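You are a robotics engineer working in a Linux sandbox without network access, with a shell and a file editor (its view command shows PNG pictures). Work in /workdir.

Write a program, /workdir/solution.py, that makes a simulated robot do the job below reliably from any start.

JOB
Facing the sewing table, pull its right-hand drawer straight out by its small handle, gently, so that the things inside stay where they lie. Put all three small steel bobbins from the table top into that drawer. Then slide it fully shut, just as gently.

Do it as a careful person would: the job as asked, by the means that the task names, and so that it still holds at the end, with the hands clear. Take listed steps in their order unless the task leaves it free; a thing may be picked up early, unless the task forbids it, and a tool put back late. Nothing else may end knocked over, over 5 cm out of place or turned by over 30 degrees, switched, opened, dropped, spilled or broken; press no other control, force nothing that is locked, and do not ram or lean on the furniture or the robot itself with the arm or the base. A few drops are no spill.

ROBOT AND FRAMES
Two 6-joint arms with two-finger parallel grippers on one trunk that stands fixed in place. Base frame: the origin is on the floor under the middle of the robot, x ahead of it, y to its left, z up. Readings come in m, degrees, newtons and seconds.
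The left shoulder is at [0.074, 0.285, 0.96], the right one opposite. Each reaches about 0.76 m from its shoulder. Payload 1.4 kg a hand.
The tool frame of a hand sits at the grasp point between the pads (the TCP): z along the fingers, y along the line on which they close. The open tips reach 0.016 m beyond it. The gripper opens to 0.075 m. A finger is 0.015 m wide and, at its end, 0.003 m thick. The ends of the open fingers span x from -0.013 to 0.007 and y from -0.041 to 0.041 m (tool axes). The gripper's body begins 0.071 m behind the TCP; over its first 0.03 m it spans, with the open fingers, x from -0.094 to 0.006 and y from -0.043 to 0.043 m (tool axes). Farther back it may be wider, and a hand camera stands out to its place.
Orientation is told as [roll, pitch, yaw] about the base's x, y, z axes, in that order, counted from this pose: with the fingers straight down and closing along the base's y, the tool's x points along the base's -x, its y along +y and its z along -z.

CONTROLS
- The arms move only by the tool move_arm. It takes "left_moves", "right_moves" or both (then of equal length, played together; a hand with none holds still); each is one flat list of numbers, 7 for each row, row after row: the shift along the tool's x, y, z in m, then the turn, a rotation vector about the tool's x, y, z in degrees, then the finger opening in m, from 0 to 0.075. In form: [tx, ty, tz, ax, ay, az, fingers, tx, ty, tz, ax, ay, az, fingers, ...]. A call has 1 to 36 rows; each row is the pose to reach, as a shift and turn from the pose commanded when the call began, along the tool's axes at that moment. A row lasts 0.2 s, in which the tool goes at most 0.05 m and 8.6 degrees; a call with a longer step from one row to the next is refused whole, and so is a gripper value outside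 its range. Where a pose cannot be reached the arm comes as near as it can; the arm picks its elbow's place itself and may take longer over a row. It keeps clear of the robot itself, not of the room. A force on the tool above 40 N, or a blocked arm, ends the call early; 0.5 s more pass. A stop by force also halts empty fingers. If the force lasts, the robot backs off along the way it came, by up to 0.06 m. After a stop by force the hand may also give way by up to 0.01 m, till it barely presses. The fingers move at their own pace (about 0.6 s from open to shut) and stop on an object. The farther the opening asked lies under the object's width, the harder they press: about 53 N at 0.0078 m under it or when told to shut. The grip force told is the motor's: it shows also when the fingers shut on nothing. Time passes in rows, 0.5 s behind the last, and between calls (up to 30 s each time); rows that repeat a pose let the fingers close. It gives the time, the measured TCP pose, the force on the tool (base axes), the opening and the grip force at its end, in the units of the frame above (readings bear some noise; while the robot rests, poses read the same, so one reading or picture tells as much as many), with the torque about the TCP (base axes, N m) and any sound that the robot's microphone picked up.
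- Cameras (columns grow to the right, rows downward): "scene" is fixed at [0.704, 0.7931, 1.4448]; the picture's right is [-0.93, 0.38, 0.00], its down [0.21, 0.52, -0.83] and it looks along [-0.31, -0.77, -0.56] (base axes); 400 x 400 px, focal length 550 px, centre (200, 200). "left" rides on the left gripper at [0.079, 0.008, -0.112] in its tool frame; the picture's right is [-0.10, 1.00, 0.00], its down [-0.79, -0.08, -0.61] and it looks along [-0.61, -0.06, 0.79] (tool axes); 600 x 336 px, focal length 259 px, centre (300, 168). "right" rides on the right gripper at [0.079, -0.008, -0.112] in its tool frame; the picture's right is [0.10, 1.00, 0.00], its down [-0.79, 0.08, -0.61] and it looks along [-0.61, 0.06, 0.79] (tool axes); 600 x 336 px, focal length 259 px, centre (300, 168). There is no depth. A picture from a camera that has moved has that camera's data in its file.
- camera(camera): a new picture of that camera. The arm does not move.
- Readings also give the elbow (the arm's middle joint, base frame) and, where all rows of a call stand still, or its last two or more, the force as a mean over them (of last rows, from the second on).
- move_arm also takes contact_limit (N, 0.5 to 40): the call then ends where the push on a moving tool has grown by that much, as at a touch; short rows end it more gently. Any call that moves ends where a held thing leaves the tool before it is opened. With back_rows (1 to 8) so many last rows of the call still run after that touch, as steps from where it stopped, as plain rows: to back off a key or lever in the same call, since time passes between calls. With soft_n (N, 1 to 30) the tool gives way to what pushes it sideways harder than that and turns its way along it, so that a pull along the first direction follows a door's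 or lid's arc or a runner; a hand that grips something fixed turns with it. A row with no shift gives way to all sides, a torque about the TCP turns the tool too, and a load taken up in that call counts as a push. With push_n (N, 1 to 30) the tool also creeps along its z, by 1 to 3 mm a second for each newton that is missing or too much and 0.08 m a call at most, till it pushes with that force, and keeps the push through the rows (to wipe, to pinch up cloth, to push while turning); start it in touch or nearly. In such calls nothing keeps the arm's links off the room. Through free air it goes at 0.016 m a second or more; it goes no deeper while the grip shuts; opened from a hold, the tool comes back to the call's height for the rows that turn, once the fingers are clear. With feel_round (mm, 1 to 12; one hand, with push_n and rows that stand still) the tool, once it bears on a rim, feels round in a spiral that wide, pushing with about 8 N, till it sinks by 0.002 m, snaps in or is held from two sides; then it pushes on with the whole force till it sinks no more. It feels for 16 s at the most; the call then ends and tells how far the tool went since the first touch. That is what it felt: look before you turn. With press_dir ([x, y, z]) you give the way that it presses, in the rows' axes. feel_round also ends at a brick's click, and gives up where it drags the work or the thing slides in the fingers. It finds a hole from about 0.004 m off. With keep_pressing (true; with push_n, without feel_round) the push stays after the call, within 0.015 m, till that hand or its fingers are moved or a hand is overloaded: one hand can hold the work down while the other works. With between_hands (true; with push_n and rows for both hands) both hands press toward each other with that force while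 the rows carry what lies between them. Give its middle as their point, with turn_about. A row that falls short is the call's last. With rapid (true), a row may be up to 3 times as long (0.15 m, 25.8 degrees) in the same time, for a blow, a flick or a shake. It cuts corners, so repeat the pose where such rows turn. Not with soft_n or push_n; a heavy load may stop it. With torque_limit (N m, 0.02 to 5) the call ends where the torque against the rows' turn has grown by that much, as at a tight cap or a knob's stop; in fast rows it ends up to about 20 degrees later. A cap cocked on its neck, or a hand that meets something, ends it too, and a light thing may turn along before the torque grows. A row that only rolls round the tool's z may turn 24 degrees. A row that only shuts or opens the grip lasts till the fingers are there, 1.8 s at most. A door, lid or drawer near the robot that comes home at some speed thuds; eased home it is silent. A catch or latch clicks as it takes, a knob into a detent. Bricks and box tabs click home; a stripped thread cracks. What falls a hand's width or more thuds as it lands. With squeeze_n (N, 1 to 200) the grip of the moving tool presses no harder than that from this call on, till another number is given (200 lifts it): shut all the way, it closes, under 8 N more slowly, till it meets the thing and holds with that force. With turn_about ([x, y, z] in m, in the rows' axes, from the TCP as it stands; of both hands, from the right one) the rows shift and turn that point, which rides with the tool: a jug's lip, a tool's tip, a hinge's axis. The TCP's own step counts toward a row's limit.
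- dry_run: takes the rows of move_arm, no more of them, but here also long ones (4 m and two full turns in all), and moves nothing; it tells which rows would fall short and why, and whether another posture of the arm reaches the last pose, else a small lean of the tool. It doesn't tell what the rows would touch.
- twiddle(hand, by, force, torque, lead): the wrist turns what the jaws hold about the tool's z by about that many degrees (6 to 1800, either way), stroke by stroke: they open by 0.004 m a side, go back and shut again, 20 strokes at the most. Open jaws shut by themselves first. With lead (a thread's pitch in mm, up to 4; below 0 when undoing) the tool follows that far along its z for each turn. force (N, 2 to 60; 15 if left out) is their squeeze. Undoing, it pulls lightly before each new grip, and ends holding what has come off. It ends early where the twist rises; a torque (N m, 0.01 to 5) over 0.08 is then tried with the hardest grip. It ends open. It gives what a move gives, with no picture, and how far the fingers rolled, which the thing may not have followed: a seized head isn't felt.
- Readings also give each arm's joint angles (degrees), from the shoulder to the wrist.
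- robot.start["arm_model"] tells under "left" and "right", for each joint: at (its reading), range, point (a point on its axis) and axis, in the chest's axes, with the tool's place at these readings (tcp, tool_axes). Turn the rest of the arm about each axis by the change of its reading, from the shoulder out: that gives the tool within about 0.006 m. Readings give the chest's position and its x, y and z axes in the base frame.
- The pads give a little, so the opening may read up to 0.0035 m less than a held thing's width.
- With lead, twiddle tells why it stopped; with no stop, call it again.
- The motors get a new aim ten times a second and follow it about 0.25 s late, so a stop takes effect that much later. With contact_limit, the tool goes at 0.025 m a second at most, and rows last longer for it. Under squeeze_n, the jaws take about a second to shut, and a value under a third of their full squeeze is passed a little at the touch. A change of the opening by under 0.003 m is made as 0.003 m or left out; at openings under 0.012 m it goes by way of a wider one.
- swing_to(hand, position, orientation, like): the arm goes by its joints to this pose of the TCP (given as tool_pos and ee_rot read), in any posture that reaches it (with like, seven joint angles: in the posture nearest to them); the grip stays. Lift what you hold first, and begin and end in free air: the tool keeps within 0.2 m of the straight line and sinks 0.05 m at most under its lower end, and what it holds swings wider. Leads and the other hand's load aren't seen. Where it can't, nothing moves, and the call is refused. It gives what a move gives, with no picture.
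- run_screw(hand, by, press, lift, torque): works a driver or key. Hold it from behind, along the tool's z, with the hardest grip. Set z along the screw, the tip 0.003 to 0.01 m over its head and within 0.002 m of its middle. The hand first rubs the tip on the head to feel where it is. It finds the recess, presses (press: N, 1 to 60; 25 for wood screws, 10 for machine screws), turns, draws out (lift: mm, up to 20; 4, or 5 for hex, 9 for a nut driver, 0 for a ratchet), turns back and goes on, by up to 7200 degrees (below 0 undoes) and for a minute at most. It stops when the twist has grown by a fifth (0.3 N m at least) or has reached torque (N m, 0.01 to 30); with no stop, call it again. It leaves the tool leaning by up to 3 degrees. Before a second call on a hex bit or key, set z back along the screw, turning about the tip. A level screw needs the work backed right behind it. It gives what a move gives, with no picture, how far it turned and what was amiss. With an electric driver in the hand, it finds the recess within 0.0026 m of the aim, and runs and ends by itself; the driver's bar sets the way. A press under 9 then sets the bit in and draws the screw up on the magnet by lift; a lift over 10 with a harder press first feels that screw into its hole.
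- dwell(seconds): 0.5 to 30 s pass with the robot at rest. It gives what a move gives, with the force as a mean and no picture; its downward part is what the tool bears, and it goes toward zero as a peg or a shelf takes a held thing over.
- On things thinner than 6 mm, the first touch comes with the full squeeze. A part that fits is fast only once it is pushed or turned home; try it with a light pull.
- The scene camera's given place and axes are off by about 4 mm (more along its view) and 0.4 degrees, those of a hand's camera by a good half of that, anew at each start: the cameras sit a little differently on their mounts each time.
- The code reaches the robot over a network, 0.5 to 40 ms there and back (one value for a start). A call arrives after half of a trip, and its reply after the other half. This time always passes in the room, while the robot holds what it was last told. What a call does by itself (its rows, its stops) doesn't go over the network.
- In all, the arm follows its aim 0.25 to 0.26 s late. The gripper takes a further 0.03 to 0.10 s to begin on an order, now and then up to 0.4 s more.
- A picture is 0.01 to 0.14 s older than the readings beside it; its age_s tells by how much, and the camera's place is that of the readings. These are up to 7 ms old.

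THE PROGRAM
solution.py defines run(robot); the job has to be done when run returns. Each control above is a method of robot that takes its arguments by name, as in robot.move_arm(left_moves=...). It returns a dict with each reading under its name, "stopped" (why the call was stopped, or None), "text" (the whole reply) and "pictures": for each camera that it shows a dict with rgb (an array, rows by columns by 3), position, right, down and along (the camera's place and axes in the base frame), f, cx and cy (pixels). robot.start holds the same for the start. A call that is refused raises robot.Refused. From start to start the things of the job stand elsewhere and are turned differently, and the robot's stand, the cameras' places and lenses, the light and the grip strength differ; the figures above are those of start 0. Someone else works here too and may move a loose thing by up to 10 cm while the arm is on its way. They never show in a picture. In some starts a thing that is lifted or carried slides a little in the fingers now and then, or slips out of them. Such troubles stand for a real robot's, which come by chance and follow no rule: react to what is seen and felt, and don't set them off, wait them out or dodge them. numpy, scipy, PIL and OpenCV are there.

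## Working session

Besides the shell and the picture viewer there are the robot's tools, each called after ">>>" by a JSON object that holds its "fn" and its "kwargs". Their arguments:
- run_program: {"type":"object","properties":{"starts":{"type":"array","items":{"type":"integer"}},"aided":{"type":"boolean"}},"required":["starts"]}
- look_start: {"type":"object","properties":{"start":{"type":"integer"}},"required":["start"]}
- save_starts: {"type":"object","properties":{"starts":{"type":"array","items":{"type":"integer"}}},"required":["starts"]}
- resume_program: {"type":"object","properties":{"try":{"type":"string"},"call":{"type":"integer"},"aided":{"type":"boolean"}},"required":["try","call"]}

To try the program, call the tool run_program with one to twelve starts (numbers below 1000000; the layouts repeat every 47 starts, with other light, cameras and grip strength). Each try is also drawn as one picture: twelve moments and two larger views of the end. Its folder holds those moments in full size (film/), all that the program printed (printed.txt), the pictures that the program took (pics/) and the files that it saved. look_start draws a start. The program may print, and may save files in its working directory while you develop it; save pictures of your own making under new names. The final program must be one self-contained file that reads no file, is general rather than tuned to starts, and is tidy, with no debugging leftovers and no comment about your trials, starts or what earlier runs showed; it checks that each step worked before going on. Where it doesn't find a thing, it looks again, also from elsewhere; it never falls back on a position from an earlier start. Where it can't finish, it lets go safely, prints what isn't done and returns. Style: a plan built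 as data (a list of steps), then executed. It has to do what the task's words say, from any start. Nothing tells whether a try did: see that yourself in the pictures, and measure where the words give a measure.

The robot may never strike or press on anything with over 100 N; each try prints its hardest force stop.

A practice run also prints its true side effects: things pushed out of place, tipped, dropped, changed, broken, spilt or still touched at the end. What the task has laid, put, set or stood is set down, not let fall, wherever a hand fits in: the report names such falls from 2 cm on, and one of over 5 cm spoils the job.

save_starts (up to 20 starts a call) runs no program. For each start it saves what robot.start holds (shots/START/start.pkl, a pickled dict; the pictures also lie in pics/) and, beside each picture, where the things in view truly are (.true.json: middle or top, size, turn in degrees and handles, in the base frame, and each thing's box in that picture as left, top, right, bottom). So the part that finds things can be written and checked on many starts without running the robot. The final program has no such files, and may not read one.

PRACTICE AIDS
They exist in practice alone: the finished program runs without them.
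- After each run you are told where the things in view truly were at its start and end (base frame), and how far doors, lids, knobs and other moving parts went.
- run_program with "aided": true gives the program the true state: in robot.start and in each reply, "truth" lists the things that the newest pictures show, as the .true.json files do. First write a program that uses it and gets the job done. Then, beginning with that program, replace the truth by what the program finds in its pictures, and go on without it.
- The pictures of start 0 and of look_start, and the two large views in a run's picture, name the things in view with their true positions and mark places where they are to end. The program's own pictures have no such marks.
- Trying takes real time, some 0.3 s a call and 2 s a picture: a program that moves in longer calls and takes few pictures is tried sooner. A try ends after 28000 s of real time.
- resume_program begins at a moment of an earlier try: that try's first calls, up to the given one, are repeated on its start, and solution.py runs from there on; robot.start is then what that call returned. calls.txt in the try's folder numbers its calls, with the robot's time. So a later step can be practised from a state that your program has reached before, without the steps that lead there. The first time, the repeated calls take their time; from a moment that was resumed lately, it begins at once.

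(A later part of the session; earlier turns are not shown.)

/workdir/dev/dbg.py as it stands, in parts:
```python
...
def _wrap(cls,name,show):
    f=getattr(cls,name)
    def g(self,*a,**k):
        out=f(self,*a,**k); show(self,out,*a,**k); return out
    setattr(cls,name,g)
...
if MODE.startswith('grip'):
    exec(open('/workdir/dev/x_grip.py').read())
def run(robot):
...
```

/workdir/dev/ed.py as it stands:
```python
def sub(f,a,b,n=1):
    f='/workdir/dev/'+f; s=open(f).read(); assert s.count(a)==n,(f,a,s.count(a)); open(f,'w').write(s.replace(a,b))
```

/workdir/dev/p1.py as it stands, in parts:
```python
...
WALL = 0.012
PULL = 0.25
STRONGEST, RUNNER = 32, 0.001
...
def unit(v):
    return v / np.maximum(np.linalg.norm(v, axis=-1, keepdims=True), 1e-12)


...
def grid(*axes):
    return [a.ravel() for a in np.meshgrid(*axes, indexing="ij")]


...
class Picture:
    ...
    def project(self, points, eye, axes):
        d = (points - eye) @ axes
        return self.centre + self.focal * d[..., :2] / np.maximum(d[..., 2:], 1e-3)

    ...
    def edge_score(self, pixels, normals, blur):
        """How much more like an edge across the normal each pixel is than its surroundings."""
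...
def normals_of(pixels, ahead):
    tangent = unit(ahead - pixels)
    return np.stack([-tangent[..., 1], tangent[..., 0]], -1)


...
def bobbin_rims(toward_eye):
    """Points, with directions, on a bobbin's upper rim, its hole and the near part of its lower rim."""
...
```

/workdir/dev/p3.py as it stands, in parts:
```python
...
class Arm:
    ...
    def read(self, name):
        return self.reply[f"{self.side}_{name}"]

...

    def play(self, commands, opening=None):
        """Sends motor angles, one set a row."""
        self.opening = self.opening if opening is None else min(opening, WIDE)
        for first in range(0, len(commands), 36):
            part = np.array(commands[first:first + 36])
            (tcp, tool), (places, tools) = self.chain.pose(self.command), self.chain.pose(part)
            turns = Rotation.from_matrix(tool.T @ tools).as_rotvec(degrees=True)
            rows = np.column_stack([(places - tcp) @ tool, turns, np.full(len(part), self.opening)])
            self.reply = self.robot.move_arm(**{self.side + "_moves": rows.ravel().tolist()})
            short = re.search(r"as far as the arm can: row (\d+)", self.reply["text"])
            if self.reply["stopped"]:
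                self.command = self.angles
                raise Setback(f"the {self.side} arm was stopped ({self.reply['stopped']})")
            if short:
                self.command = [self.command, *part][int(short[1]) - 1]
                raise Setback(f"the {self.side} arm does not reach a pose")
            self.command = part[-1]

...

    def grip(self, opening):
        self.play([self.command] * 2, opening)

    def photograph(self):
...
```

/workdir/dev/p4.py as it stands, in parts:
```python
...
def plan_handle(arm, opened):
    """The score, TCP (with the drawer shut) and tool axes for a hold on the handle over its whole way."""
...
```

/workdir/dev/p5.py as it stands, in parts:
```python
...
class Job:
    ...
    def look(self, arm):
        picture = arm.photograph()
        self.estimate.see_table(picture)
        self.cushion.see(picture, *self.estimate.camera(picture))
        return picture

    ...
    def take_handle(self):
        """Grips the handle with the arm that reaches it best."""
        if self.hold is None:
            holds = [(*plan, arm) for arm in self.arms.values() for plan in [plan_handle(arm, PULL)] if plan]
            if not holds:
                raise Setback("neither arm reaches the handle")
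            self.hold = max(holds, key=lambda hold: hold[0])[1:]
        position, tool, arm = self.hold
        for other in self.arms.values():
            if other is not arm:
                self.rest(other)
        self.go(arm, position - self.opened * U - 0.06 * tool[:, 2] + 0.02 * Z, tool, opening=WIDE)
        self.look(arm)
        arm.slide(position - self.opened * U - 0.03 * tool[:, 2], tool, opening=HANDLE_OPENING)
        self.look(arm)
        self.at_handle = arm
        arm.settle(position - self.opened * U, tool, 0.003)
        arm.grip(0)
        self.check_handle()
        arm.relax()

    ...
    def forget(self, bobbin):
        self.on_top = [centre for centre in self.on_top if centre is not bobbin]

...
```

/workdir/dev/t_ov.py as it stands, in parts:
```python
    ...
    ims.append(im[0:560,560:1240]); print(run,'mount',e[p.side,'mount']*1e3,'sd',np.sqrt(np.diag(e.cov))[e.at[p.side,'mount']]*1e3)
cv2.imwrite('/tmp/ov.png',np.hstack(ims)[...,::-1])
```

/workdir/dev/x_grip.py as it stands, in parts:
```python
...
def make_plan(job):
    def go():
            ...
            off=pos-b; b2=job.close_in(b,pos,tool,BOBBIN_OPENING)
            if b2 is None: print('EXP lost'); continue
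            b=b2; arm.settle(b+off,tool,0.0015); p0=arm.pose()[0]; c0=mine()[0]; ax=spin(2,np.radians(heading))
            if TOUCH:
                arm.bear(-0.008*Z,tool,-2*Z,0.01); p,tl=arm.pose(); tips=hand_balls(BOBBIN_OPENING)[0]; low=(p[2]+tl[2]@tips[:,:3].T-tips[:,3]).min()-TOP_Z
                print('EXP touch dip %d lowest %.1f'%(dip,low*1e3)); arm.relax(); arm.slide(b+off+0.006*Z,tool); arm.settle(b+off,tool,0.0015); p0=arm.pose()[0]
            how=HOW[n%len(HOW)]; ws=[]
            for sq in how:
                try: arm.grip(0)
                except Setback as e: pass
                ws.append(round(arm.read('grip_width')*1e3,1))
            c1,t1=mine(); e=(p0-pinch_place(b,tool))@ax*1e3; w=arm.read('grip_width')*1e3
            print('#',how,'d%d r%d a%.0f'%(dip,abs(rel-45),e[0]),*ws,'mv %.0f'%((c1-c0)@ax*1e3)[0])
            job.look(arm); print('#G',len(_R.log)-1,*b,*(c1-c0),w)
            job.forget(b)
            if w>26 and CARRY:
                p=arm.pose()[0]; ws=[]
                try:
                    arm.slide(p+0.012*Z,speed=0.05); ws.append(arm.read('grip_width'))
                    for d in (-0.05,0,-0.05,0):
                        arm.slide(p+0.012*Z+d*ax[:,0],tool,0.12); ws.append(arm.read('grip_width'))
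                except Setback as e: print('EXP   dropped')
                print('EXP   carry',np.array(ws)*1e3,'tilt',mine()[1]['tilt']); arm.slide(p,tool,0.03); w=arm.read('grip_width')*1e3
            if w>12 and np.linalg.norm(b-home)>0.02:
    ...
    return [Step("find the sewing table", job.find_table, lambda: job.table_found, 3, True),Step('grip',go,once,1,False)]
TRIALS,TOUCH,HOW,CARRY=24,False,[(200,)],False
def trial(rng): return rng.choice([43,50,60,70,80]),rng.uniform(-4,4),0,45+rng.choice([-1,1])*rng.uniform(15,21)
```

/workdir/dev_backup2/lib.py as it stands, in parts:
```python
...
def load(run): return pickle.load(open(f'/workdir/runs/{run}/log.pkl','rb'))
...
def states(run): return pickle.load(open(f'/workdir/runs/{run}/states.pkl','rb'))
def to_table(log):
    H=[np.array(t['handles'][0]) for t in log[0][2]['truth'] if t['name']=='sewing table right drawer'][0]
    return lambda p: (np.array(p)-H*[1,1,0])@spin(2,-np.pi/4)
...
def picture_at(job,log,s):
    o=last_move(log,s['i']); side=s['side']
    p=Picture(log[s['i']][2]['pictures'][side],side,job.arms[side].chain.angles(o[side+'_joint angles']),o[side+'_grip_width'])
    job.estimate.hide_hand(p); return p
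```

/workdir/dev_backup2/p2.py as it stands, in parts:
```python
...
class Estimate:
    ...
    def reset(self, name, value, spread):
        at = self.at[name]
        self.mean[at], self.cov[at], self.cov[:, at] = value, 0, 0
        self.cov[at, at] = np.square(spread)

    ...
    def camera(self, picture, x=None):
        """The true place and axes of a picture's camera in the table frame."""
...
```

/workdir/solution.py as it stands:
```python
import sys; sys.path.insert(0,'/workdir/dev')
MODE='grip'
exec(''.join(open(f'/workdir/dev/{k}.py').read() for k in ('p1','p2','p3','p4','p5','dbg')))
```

```bash
cd /workdir/dev; python - <<'E'
from ed import sub
sub('p3.py','def play(self, commands, opening=None, **options):','def play(self, commands, opening=None):')
sub('p3.py','rows.ravel().tolist()}, **options)','rows.ravel().tolist()})')
sub('p3.py','''    def spread(self, opening):
        self.play([self.command] * 2, opening)

    def grip(self, squeeze):
        self.play([self.command] * 2, 0, squeeze_n=squeeze)
''','''    def grip(self, opening):
        self.play([self.command] * 2, opening)
''')
sub('p1.py','HANDLE_SQUEEZE, BOBBIN_SQUEEZE = 200, 25\n','')
s=open('p5.py').read().replace('.spread(','.grip(').replace('grip(HANDLE_SQUEEZE)','grip(0)').replace('grip(BOBBIN_SQUEEZE)','grip(0)'); open('p5.py','w').write(s)
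s=open('dbg.py').read(); s=''.join(l for l in s.splitlines(True) if "_wrap(Arm,'spread'" not in l); open('dbg.py','w').write(s)
s=open('x_grip.py').read()
s=s.replace("arm.spread(","arm.grip(").replace("try: arm.grip(sq)","try: arm.grip(0)").replace("45,False,[(2,25),(25,),(200,)],False","24,False,[(200,)],False")
s=s.replace("            job.forget(b)\n","            job.look(arm); print('#G',len(_R.log)-1,*b,*(c1-c0),w)\n            job.forget(b)\n",1)
s=s.replace("print('EXP' if rel else '#'","print('#'").replace("rng.choice([45,55,70]),0,0,45+rng.choice([-1,1])*rng.uniform(13,18)","rng.choice([43,50,60,70,80]),rng.uniform(-4,4),0,45+rng.choice([-1,1])*rng.uniform(15,21)")
open('x_grip.py','w').write(s)
E
```

```text
(no output)
```

>>> {"fn": "run_program", "kwargs": {"starts": [216,226], "aided": true}}

```text
start 216: the program ran to its end; ended at 524 s after 354 calls; force stops 0; side effects: none; picture: runs/024_start216/film.png
truly, at the start (base frame, m): sewing table right drawer middle [0.752, -0.246, 0.651], slid to 0.0 (shut 0.0, open 0.34); bobbin middle [0.579, -0.223, 0.757], turned 39.0 degrees; bobbin middle [0.511, -0.245, 0.757], turned 64.0 degrees; bobbin middle [0.454, -0.363, 0.757], turned -138.0 degrees; rough stone middle [0.328, -0.547, 0.865], turned 116.0 degrees; rough stone middle [0.371, -0.592, 0.864], turned -103.0 degrees; rough stone middle [0.275, -0.601, 0.863], turned 160.0 degrees; stone tray middle [0.297, -0.622, 0.862], turned -135.0 degrees; rough stone middle [0.318, -0.644, 0.864], turned 169.0 degrees
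truly, at the end (base frame, m): sewing table right drawer middle [0.752, -0.246, 0.651], slid to 0.0 (shut 0.0, open 0.34); bobbin middle [0.57, -0.343, 0.757], turned -123.0 degrees; bobbin middle [0.511, -0.245, 0.757], turned 64.0 degrees; bobbin middle [0.454, -0.363, 0.757], turned -138.0 degrees; pin cushion middle [0.636, -0.467, 0.77]; sewing machine power switch middle [0.781, -0.336, 0.844], slid to -0.0 (shut 0.0, open 0.012); green patch middle [0.743, -0.153, 0.751], its own corners [[0.747, -0.045, 0.751], [0.639, -0.146, 0.751], [0.738, -0.256, 0.751], [0.845, -0.154, 0.751]], 100% lying open; rough stone middle [0.371, -0.592, 0.864], turned -103.0 degrees; rough stone middle [0.328, -0.547, 0.865], turned 116.0 degrees; sewing machine middle [0.955, -0.255, 0.922], turned -135.0 degrees; stone tumbler power switch middle [0.453, -0.714, 0.887], slid to -0.0 (shut 0.0, open 0.012); stone tray middle [0.297, -0.622, 0.862], turned -135.0 degrees; rough stone middle [0.318, -0.644, 0.864], turned 169.0 degrees; rough stone middle [0.275, -0.601, 0.863], turned 160.0 degrees; thread spool middle [0.912, -0.332, 1.066], turned 140.0 degrees
truly, parts that move: sewing table right drawer slides from 0 (shut) to 340 (open) mm: 0 at the start, 0 to 0 on the way, 0 at the end; sewing machine stitch dial turns from 0 (shut) to 180 (open) degrees: 0 at the start, 0 to 0 on the way, 0 at the end; sewing machine power switch slides from 0 (shut) to 12 (open) mm: -0 at the start, -0 to -0 on the way, -0 at the end; stone tumbler power switch slides from 0 (shut) to 12 (open) mm: -0 at the start, -0 to -0 on the way, -0 at the end; sewing machine hand wheel turns from 0 (shut) to 360 (open) degrees: -0 at the start, -0 to -0 on the way, -0 at the end; stone tumbler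 lid turns from 0 (shut) to 95 (open) degrees: -0 at the start, -0 to -0 on the way, -0 at the end
EXP unreachable
All steps are done.

start 226: the program ran to its end; ended at 512 s after 344 calls; force stops 0; side effects: none; picture: runs/024_start226/film.png
truly, at the start (base frame, m): sewing table right drawer middle [0.752, -0.246, 0.651], slid to 0.0 (shut 0.0, open 0.34); bobbin middle [0.505, -0.32, 0.757], turned -50.0 degrees; bobbin middle [0.64, -0.265, 0.757], turned 58.0 degrees; bobbin middle [0.443, -0.346, 0.757], turned -115.0 degrees; rough stone middle [0.275, -0.601, 0.863], turned 160.0 degrees; rough stone middle [0.328, -0.547, 0.865], turned 116.0 degrees; rough stone middle [0.222, -0.654, 0.863], turned 64.0 degrees; stone tray middle [0.297, -0.622, 0.862], turned -135.0 degrees; rough stone middle [0.318, -0.644, 0.864], turned 169.0 degrees; rough stone middle [0.371, -0.592, 0.864], turned -103.0 degrees; rough stone middle [0.265, -0.697, 0.863], turned -176.0 degrees; pot saucer middle [0.113, -0.75, 0.862], turned 135.0 degrees; clay pot middle [0.198, -0.863, 0.895], turned 135.0 degrees; potting bench left drawer middle [0.193, -0.804, 0.751], slid to 0.0 (shut 0.0, open 0.34); stone tumbler lid middle [0.484, -0.824, 1.025], turned to -0.0 degrees (shut 0.0, open 95.0); stone tumbler middle [0.488, -0.827, 0.935], turned -135.0 degrees
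truly, at the end (base frame, m): sewing table right drawer middle [0.752, -0.246, 0.651], slid to 0.0 (shut 0.0, open 0.34); bobbin middle [0.505, -0.32, 0.757], turned -50.0 degrees; bobbin middle [0.588, -0.219, 0.757], turned -112.0 degrees; bobbin middle [0.443, -0.346, 0.757], turned -115.0 degrees; green patch middle [0.743, -0.153, 0.751], its own corners [[0.747, -0.045, 0.751], [0.639, -0.146, 0.751], [0.738, -0.256, 0.751], [0.845, -0.154, 0.751]], 100% lying open; sewing machine power switch middle [0.781, -0.336, 0.844], slid to -0.0 (shut 0.0, open 0.012); pin cushion middle [0.636, -0.467, 0.77]; sewing machine stitch dial middle [0.794, -0.313, 0.96], turned to 0.0 degrees (shut 0.0, open 180.0); sewing machine middle [0.955, -0.255, 0.922], turned -135.0 degrees; striped patch middle [0.898, 0.003, 0.751], its own corners [[0.902, 0.11, 0.751], [0.795, 0.009, 0.751], [0.894, -0.1, 0.751], [1.001, 0.001, 0.751]], 100% lying open; thread spool middle [0.912, -0.332, 1.066], turned 140.0 degrees; rough stone middle [0.328, -0.547, 0.865], turned 116.0 degrees; sewing machine run switch middle [1.003, -0.133, 0.944], slid to -0.0 (shut 0.0, open 0.012); rough stone middle [0.371, -0.592, 0.864], turned -103.0 degrees
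truly, parts that move: sewing table right drawer slides from 0 (shut) to 340 (open) mm: 0 at the start, 0 to 0 on the way, 0 at the end; potting bench left drawer slides from 0 (shut) to 340 (open) mm: 0 at the start, 0 to 0 on the way, 0 at the end; stone tumbler lid turns from 0 (shut) to 95 (open) degrees: -0 at the start, -0 to -0 on the way, -0 at the end; stone tumbler power switch slides from 0 (shut) to 12 (open) mm: -0 at the start, -0 to -0 on the way, -0 at the end; sewing machine stitch dial turns from 0 (shut) to 180 (open) degrees: 0 at the start, 0 to 0 on the way, 0 at the end; sewing machine power switch slides from 0 (shut) to 12 (open) mm: -0 at the start, -0 to -0 on the way, -0 at the end; sewing machine hand wheel turns from 0 (shut) to 360 (open) degrees: -0 at the start, -0 to -0 on the way, -0 at the end; sewing machine run switch slides from 0 (shut) to 12 (open) mm: -0 at the start, -0 to -0 on the way, -0 at the end
EXP unreachable
All steps are done.
```

```bash
cd /workdir/dev; cat > t_held.py <<'E'
from lib import *
ims=[]
for run in ('024_start216','024_start226'):
    log=load(run); S=states(run); job=Job(types.SimpleNamespace(start=log[0][2])); e=job.estimate
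    for l in open(f'/workdir/runs/{run}/trace.txt'):
        if not l.startswith('#G'): continue
        v=np.array(l.split()[1:],float); i=int(v[0]); b=v[1:4]; d=v[4:7]; w=v[7]
        s=[s for s in S if s['i']==i][0]; e.mean,e.cov=s['mean'].copy(),s['cov'].copy(); p=picture_at(job,log,s)
        pos,tool=e.tool('right',p.angles); ahead=unit(np.cross(tool[:,1],Z)); ahead*=np.sign(ahead@(tool[:,2]-tool[:,0]))
        eye,ax=e.camera(p)
        middle=b+((pos-b)@tool[:,1])*tool[:,1]
        offs=np.arange(-20,21)*.001; o,sd=grid(offs,[-.002,-.001,0,.001,.002])
        C=middle+o[:,None]*ahead+sd[:,None]*tool[:,1]; rims=bobbin_rims(eye-b)
        px,ah=(p.project(C[:,None]+rims[:,:3]+st*rims[:,3:],eye,ax) for st in (0,.002))
        fit=p.edge_score(px,normals_of(px,ah),1).mean(1); k=fit.argmax()
        far=fit[abs(o-o[k])>.005].max()
        print(i,'dip %.0f w %.1f true %.1f found %.1f fit %.2f next %.2f'%(np.degrees(np.arcsin(-tool[2,2])),w,d@ahead*1e3,o[k]*1e3,fit[k],far))
        if abs(d@ahead)>.007 or len(ims)<2:
            ims.append(cv2.resize(np.uint8(p.rgb[70:200,240:370]),None,fx=2,fy=2,interpolation=cv2.INTER_CUBIC))
ims=(ims+[ims[0]*0]*10)[:10]
cv2.imwrite('/tmp/ov.png',np.vstack([np.hstack(ims[:5]),np.hstack(ims[5:])])[...,::-1])
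E
python t_held.py
```

```text
32 dip 72 w 21.0 true 0.2 found -1.0 fit 0.43 next 0.16
47 dip 60 w 21.2 true 11.9 found 14.0 fit 0.33 next 0.09
62 dip 80 w 21.3 true 9.1 found 12.0 fit 0.39 next 0.08
77 dip 69 w 20.9 true -5.6 found -5.0 fit 0.41 next 0.22
92 dip 60 w 21.2 true 1.2 found 1.0 fit 0.44 next 0.14
107 dip 70 w 20.8 true 6.9 found 9.0 fit 0.38 next 0.08
121 dip 43 w 21.3 true -0.9 found -3.0 fit 0.27 next 0.17
138 dip 70 w 20.9 true 6.5 found 6.0 fit 0.39 next 0.10
153 dip 50 w 20.7 true -5.5 found -7.0 fit 0.36 next 0.13
171 dip 80 w 21.5 true 4.7 found 7.0 fit 0.35 next 0.11
184 dip 50 w 21.2 true 10.2 found 9.0 fit 0.33 next 0.19
197 dip 50 w 21.2 true -9.8 found -10.0 fit 0.35 next 0.14
212 dip 50 w 28.3 true 0.6 found 2.0 fit 0.42 next 0.20
227 dip 60 w 21.5 true -2.3 found 0.0 fit 0.30 next 0.06
240 dip 80 w 21.3 true 9.8 found 12.0 fit 0.30 next 0.09
253 dip 60 w 21.5 true 3.6 found 5.0 fit 0.31 next 0.09
271 dip 69 w 21.1 true 0.0 found -1.0 fit 0.44 next 0.19
283 dip 43 w 20.9 true -5.5 found -5.0 fit 0.28 next 0.20
295 dip 43 w 21.3 true 0.4 found 3.0 fit 0.30 next 0.23
307 dip 60 w 21.3 true 2.2 found 3.0 fit 0.37 next 0.13
320 dip 70 w 0.0 true 44.2 found -7.0 fit 0.02 next 0.02
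334 dip 64 w 21.0 true 0.4 found 1.0 fit 0.42 next 0.11
352 dip 80 w 20.9 true -10.0 found -10.0 fit 0.35 next 0.24
30 dip 59 w 21.2 true -0.1 found 2.0 fit 0.40 next 0.11
45 dip 43 w 20.9 true -8.0 found -10.0 fit 0.22 next 0.17
57 dip 43 w 21.6 true 9.4 found 14.0 fit 0.22 next 0.19
72 dip 50 w 21.2 true 10.8 found 19.0 fit 0.25 next 0.14
87 dip 49 w 20.9 true -7.7 found -2.0 fit 0.27 next 0.17
102 dip 70 w 21.2 true 3.4 found 4.0 fit 0.46 next 0.14
117 dip 79 w 20.9 true 7.6 found 9.0 fit 0.40 next 0.09
130 dip 70 w 21.2 true -5.9 found -6.0 fit 0.43 next 0.13
143 dip 70 w 21.2 true 5.0 found 6.0 fit 0.34 next 0.07
155 dip 59 w 28.1 true 2.9 found 2.0 fit 0.51 next 0.09
168 dip 43 w 21.2 true 3.6 found 6.0 fit 0.27 next 0.27
183 dip 43 w 21.2 true -3.8 found -1.0 fit 0.27 next 0.19
198 dip 60 w 21.6 true 9.3 found 8.0 fit 0.38 next 0.13
210 dip 42 w 21.6 true 2.6 found 2.0 fit 0.28 next 0.22
227 dip 43 w 21.6 true 14.9 found 17.0 fit 0.29 next 0.25
241 dip 43 w 21.2 true 9.7 found 14.0 fit 0.18 next 0.16
255 dip 70 w 21.2 true -0.2 found 2.0 fit 0.44 next 0.13
272 dip 70 w 20.9 true 7.0 found 9.0 fit 0.35 next 0.06
287 dip 80 w 21.2 true -0.8 found 2.0 fit 0.39 next 0.07
302 dip 79 w 21.2 true 4.1 found 6.0 fit 0.41 next 0.09
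317 dip 50 w 28.4 true 0.2 found 1.0 fit 0.45 next 0.22
329 dip 80 w 21.2 true 8.5 found 10.0 fit 0.36 next 0.12
342 dip 43 w 21.2 true -4.4 found -2.0 fit 0.24 next 0.16
```

View /tmp/ov.png

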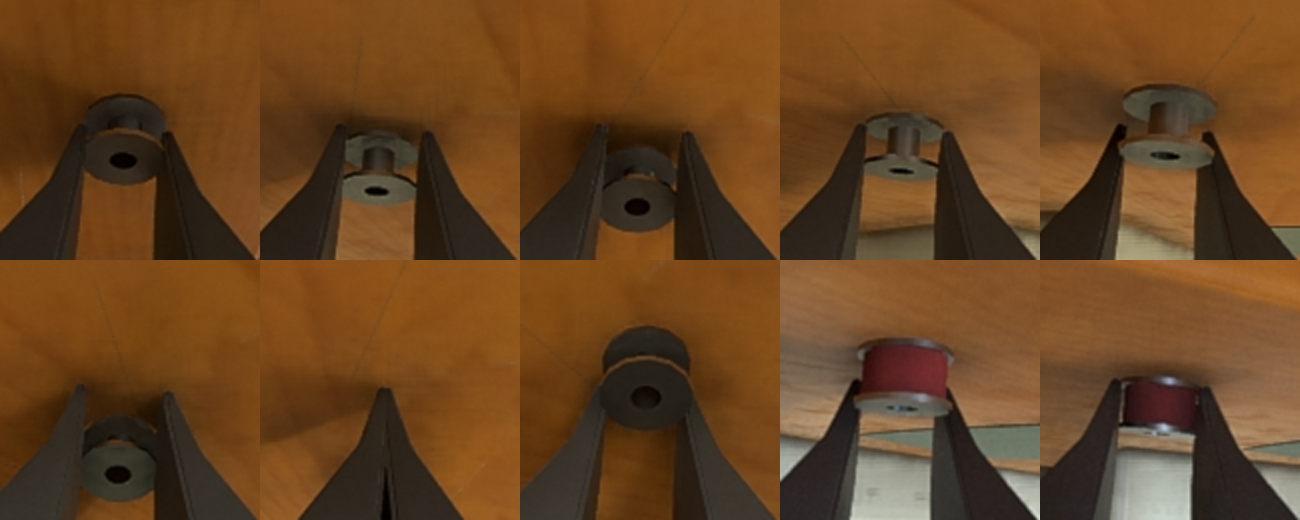

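```bash
cd /workdir/dev; sed -i "s/^MODE=.*/MODE=''/" ../solution.py; cat > t_cont.py <<'E'
from lib import *
for run in sorted(glob.glob('/workdir/runs/0*')):
    run=os.path.basename(run)
    if run[:3] not in sys.argv[1:]: continue
    log=load(run); T=to_table(log); seen={}
    for i,(n,k,o) in enumerate(log):
        tr=o.get('truth',[]); dr=[t for t in tr if t['name']=='sewing table right drawer']
        if not dr: continue
        op=-T(dr[0]['handles'][0])[0]
        for t in tr:
            c=T(t['centre'])
            if .63<c[2]<.70 and abs(c[1])<.25 and 'drawer' not in t['name'] and t['name']!='bobbin': seen.setdefault(t['name'],[]).append([i,op,*(c+op*U)])
    print(run,*['%s n%d op%.0f-%.0f %s +-%s'%(k[:14],len(v),np.min(v,0)[1]*1e3,np.max(v,0)[1]*1e3,np.round(np.array(v[0][2:4])*1e3),np.round(np.ptp(v,axis=0)[2:4]*1e3)) for k,v in seen.items()],sep=' | ')
E
python t_cont.py 022 | cut -c1-330; cat > t_pull.py <<'E'
from lib import *
d=pickle.load(open('../shots/0/start.pkl','rb')); L=pickle.load(open('layouts.pkl','rb')); job=Job(types.SimpleNamespace(start=d))
def hd(t): return f'h{np.degrees(np.arctan2(t[1,2],t[0,2])):.0f}d{np.degrees(np.arcsin(-t[2,2])):.0f}'
from collections import Counter
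for H,n in sorted(Counter(tuple(np.round(L[s][0][:2],3)) for s in range(47)).items()):
    job.estimate.reset('table',[H[0],H[1],-np.pi/4],[.01,.01,.01]); out=[]
    for op in (.25,.28,.30,.32):
        out.append('/'.join('-' if p is None else '%.1f %s'%(p[0],hd(p[2])) for arm in job.arms.values() for p in [plan_handle(arm,op)]))
    print('%.3f %.3f'%H,n,*out,sep=' | ')
E
python t_pull.py
```

```text
0.605 -0.099 | 3 | 3.0 h0d35/2.7 h35d30 | 2.8 h5d40/2.2 h30d40 | 2.7 h-5d35/1.6 h40d40 | 2.6 h-5d35/-
0.640 -0.135 | 3 | -/2.9 h30d20 | -/2.8 h30d30 | -/2.7 h35d30 | -/2.6 h35d35
0.640 -0.064 | 18 | 2.9 h10d35/2.5 h40d30 | 2.7 h5d35/1.6 h45d30 | 2.7 h5d35/1.5 h45d35 | 2.6 h0d35/-
0.640 0.007 | 14 | 3.4 h-5d20/- | 3.4 h-5d20/- | 3.5 h-5d15/- | 3.5 h-5d15/-
0.676 -0.099 | 1 | -/2.7 h40d20 | -/2.6 h40d25 | -/2.5 h40d30 | -/2.2 h45d30
0.676 -0.029 | 4 | 2.6 h0d30/2.0 h50d20 | 2.4 h15d35/1.3 h55d25 | 2.3 h5d30/- | 2.3 h5d30/-
0.711 -0.064 | 3 | -/2.5 h50d15 | -/2.4 h50d20 | -/2.0 h50d20 | -/1.4 h50d25
0.711 0.077 | 1 | 3.1 h10d20/- | 3.1 h10d20/- | 3.1 h10d20/- | 3.1 h10d20/-Traceback (most recent call last):
  File "/workdir/dev/t_cont.py", line 11, in <module>
    c=T(t['centre'])
        ~^^^^^^^^^^
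KeyError: 'centre'
```

```bash
cd /workdir/dev; sed -i "s/            c=T(t\['centre'\])/            if 'centre' not in t: continue\n            c=T(t['centre'])/" t_cont.py; python t_cont.py 022 | cut -c1-330; sed -i 's/^PULL = 0.25/PULL = 0.30/' p1.py;  (python t_plan.py $(seq 0 23) > /tmp/a.txt 2>&1 &  python t_plan.py $(seq 24 46) > /tmp/b.txt 2>&1; wait); cat /tmp/a.txt /tmp/b.txt | grep -cE "DRAG|s[012]\.|Error"; python - <<'E'
from lib import *
log=load('022_start124'); names={}
for n,k,o in log:
    for t in o.get('truth',[]): names.setdefault(t['name'],t)
print(list(names)); print([t for t in names.values() if 'centre' not in t][:1])
E
```

```text
022_start104 | orange cloth s n113 op8-241 [ 365. -112.] +-[1. 1.] | yellow cloth s n50 op8-241 [ 175. -112.] +-[4. 3.] | purple cloth s n43 op8-241 [175. 108.] +-[1. 1.] | pink cloth squ n30 op8-241 [365. 108.] +-[1. 1.]
022_start117 | yellow cloth s n45 op-0-247 [ 176. -112.] +-[2. 1.] | orange cloth s n40 op-0-247 [ 366. -112.] +-[1. 1.] | purple cloth s n37 op-0-247 [175. 107.] +-[1. 1.] | pink cloth squ n38 op-0-247 [366. 108.] +-[1. 1.]
022_start119 | yellow cloth s n72 op-0-245 [ 175. -112.] +-[1. 1.] | purple cloth s n70 op-0-245 [175. 107.] +-[1. 1.] | orange cloth s n36 op-0-245 [ 365. -112.] +-[1. 1.] | pink cloth squ n35 op-0-245 [365. 107.] +-[1. 1.]
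022_start124 | yellow cloth s n38 op-0-247 [ 175. -112.] +-[1. 1.] | purple cloth s n33 op-0-247 [174. 107.] +-[1. 1.] | orange cloth s n32 op-0-247 [ 364. -112.] +-[1. 1.] | pink cloth squ n34 op-0-247 [364. 108.] +-[1. 1.]
022_start155 | orange cloth s n93 op-0-245 [ 364. -112.] +-[1. 1.] | pink cloth squ n74 op-0-245 [365. 107.] +-[1. 1.] | yellow cloth s n74 op-0-245 [ 175. -112.] +-[1. 1.] | purple cloth s n61 op-0-245 [175. 107.] +-[1. 1.]
022_start181 | yellow cloth s n63 op-0-247 [ 175. -112.] +-[1. 1.] | purple cloth s n52 op-0-247 [175. 108.] +-[0. 1.] | orange cloth s n34 op-0-247 [ 365. -112.] +-[1. 1.] | pink cloth squ n22 op11-247 [365. 107.] +-[1. 1.]
022_start222 | yellow cloth s n53 op-0-250 [ 175. -112.] +-[1. 1.] | purple cloth s n42 op-0-250 [175. 107.] +-[1. 1.] | orange cloth s n17 op158-250 [ 366. -112.] +-[1. 1.] | pink cloth squ n17 op158-250 [365. 107.] +-[1. 1.]
11
['sewing table right drawer', 'bobbin', 'rough stone', 'stone tray', 'pin cushion', 'stone tumbler power switch', 'green patch', 'striped patch', 'sewing machine power switch', 'sewing machine stitch dial', 'sewing machine', 'stool', 'sewing table right drawer inside', 'sewing machine hand wheel', 'sewing machine winder switch', 'yellow cloth square', 'purple cloth square', 'thread spool', 'orange cloth square', 'pink cloth square', 'sewing machine cord', 'sewing machine needle bar', 'sewing machine plug', 'stone tumbler lid']
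[{'name': 'sewing table right drawer inside', 'top': [0.65, -0.003, 0.636], 'size': [0.477, 0.396], 'yaw': -135.0}]
```

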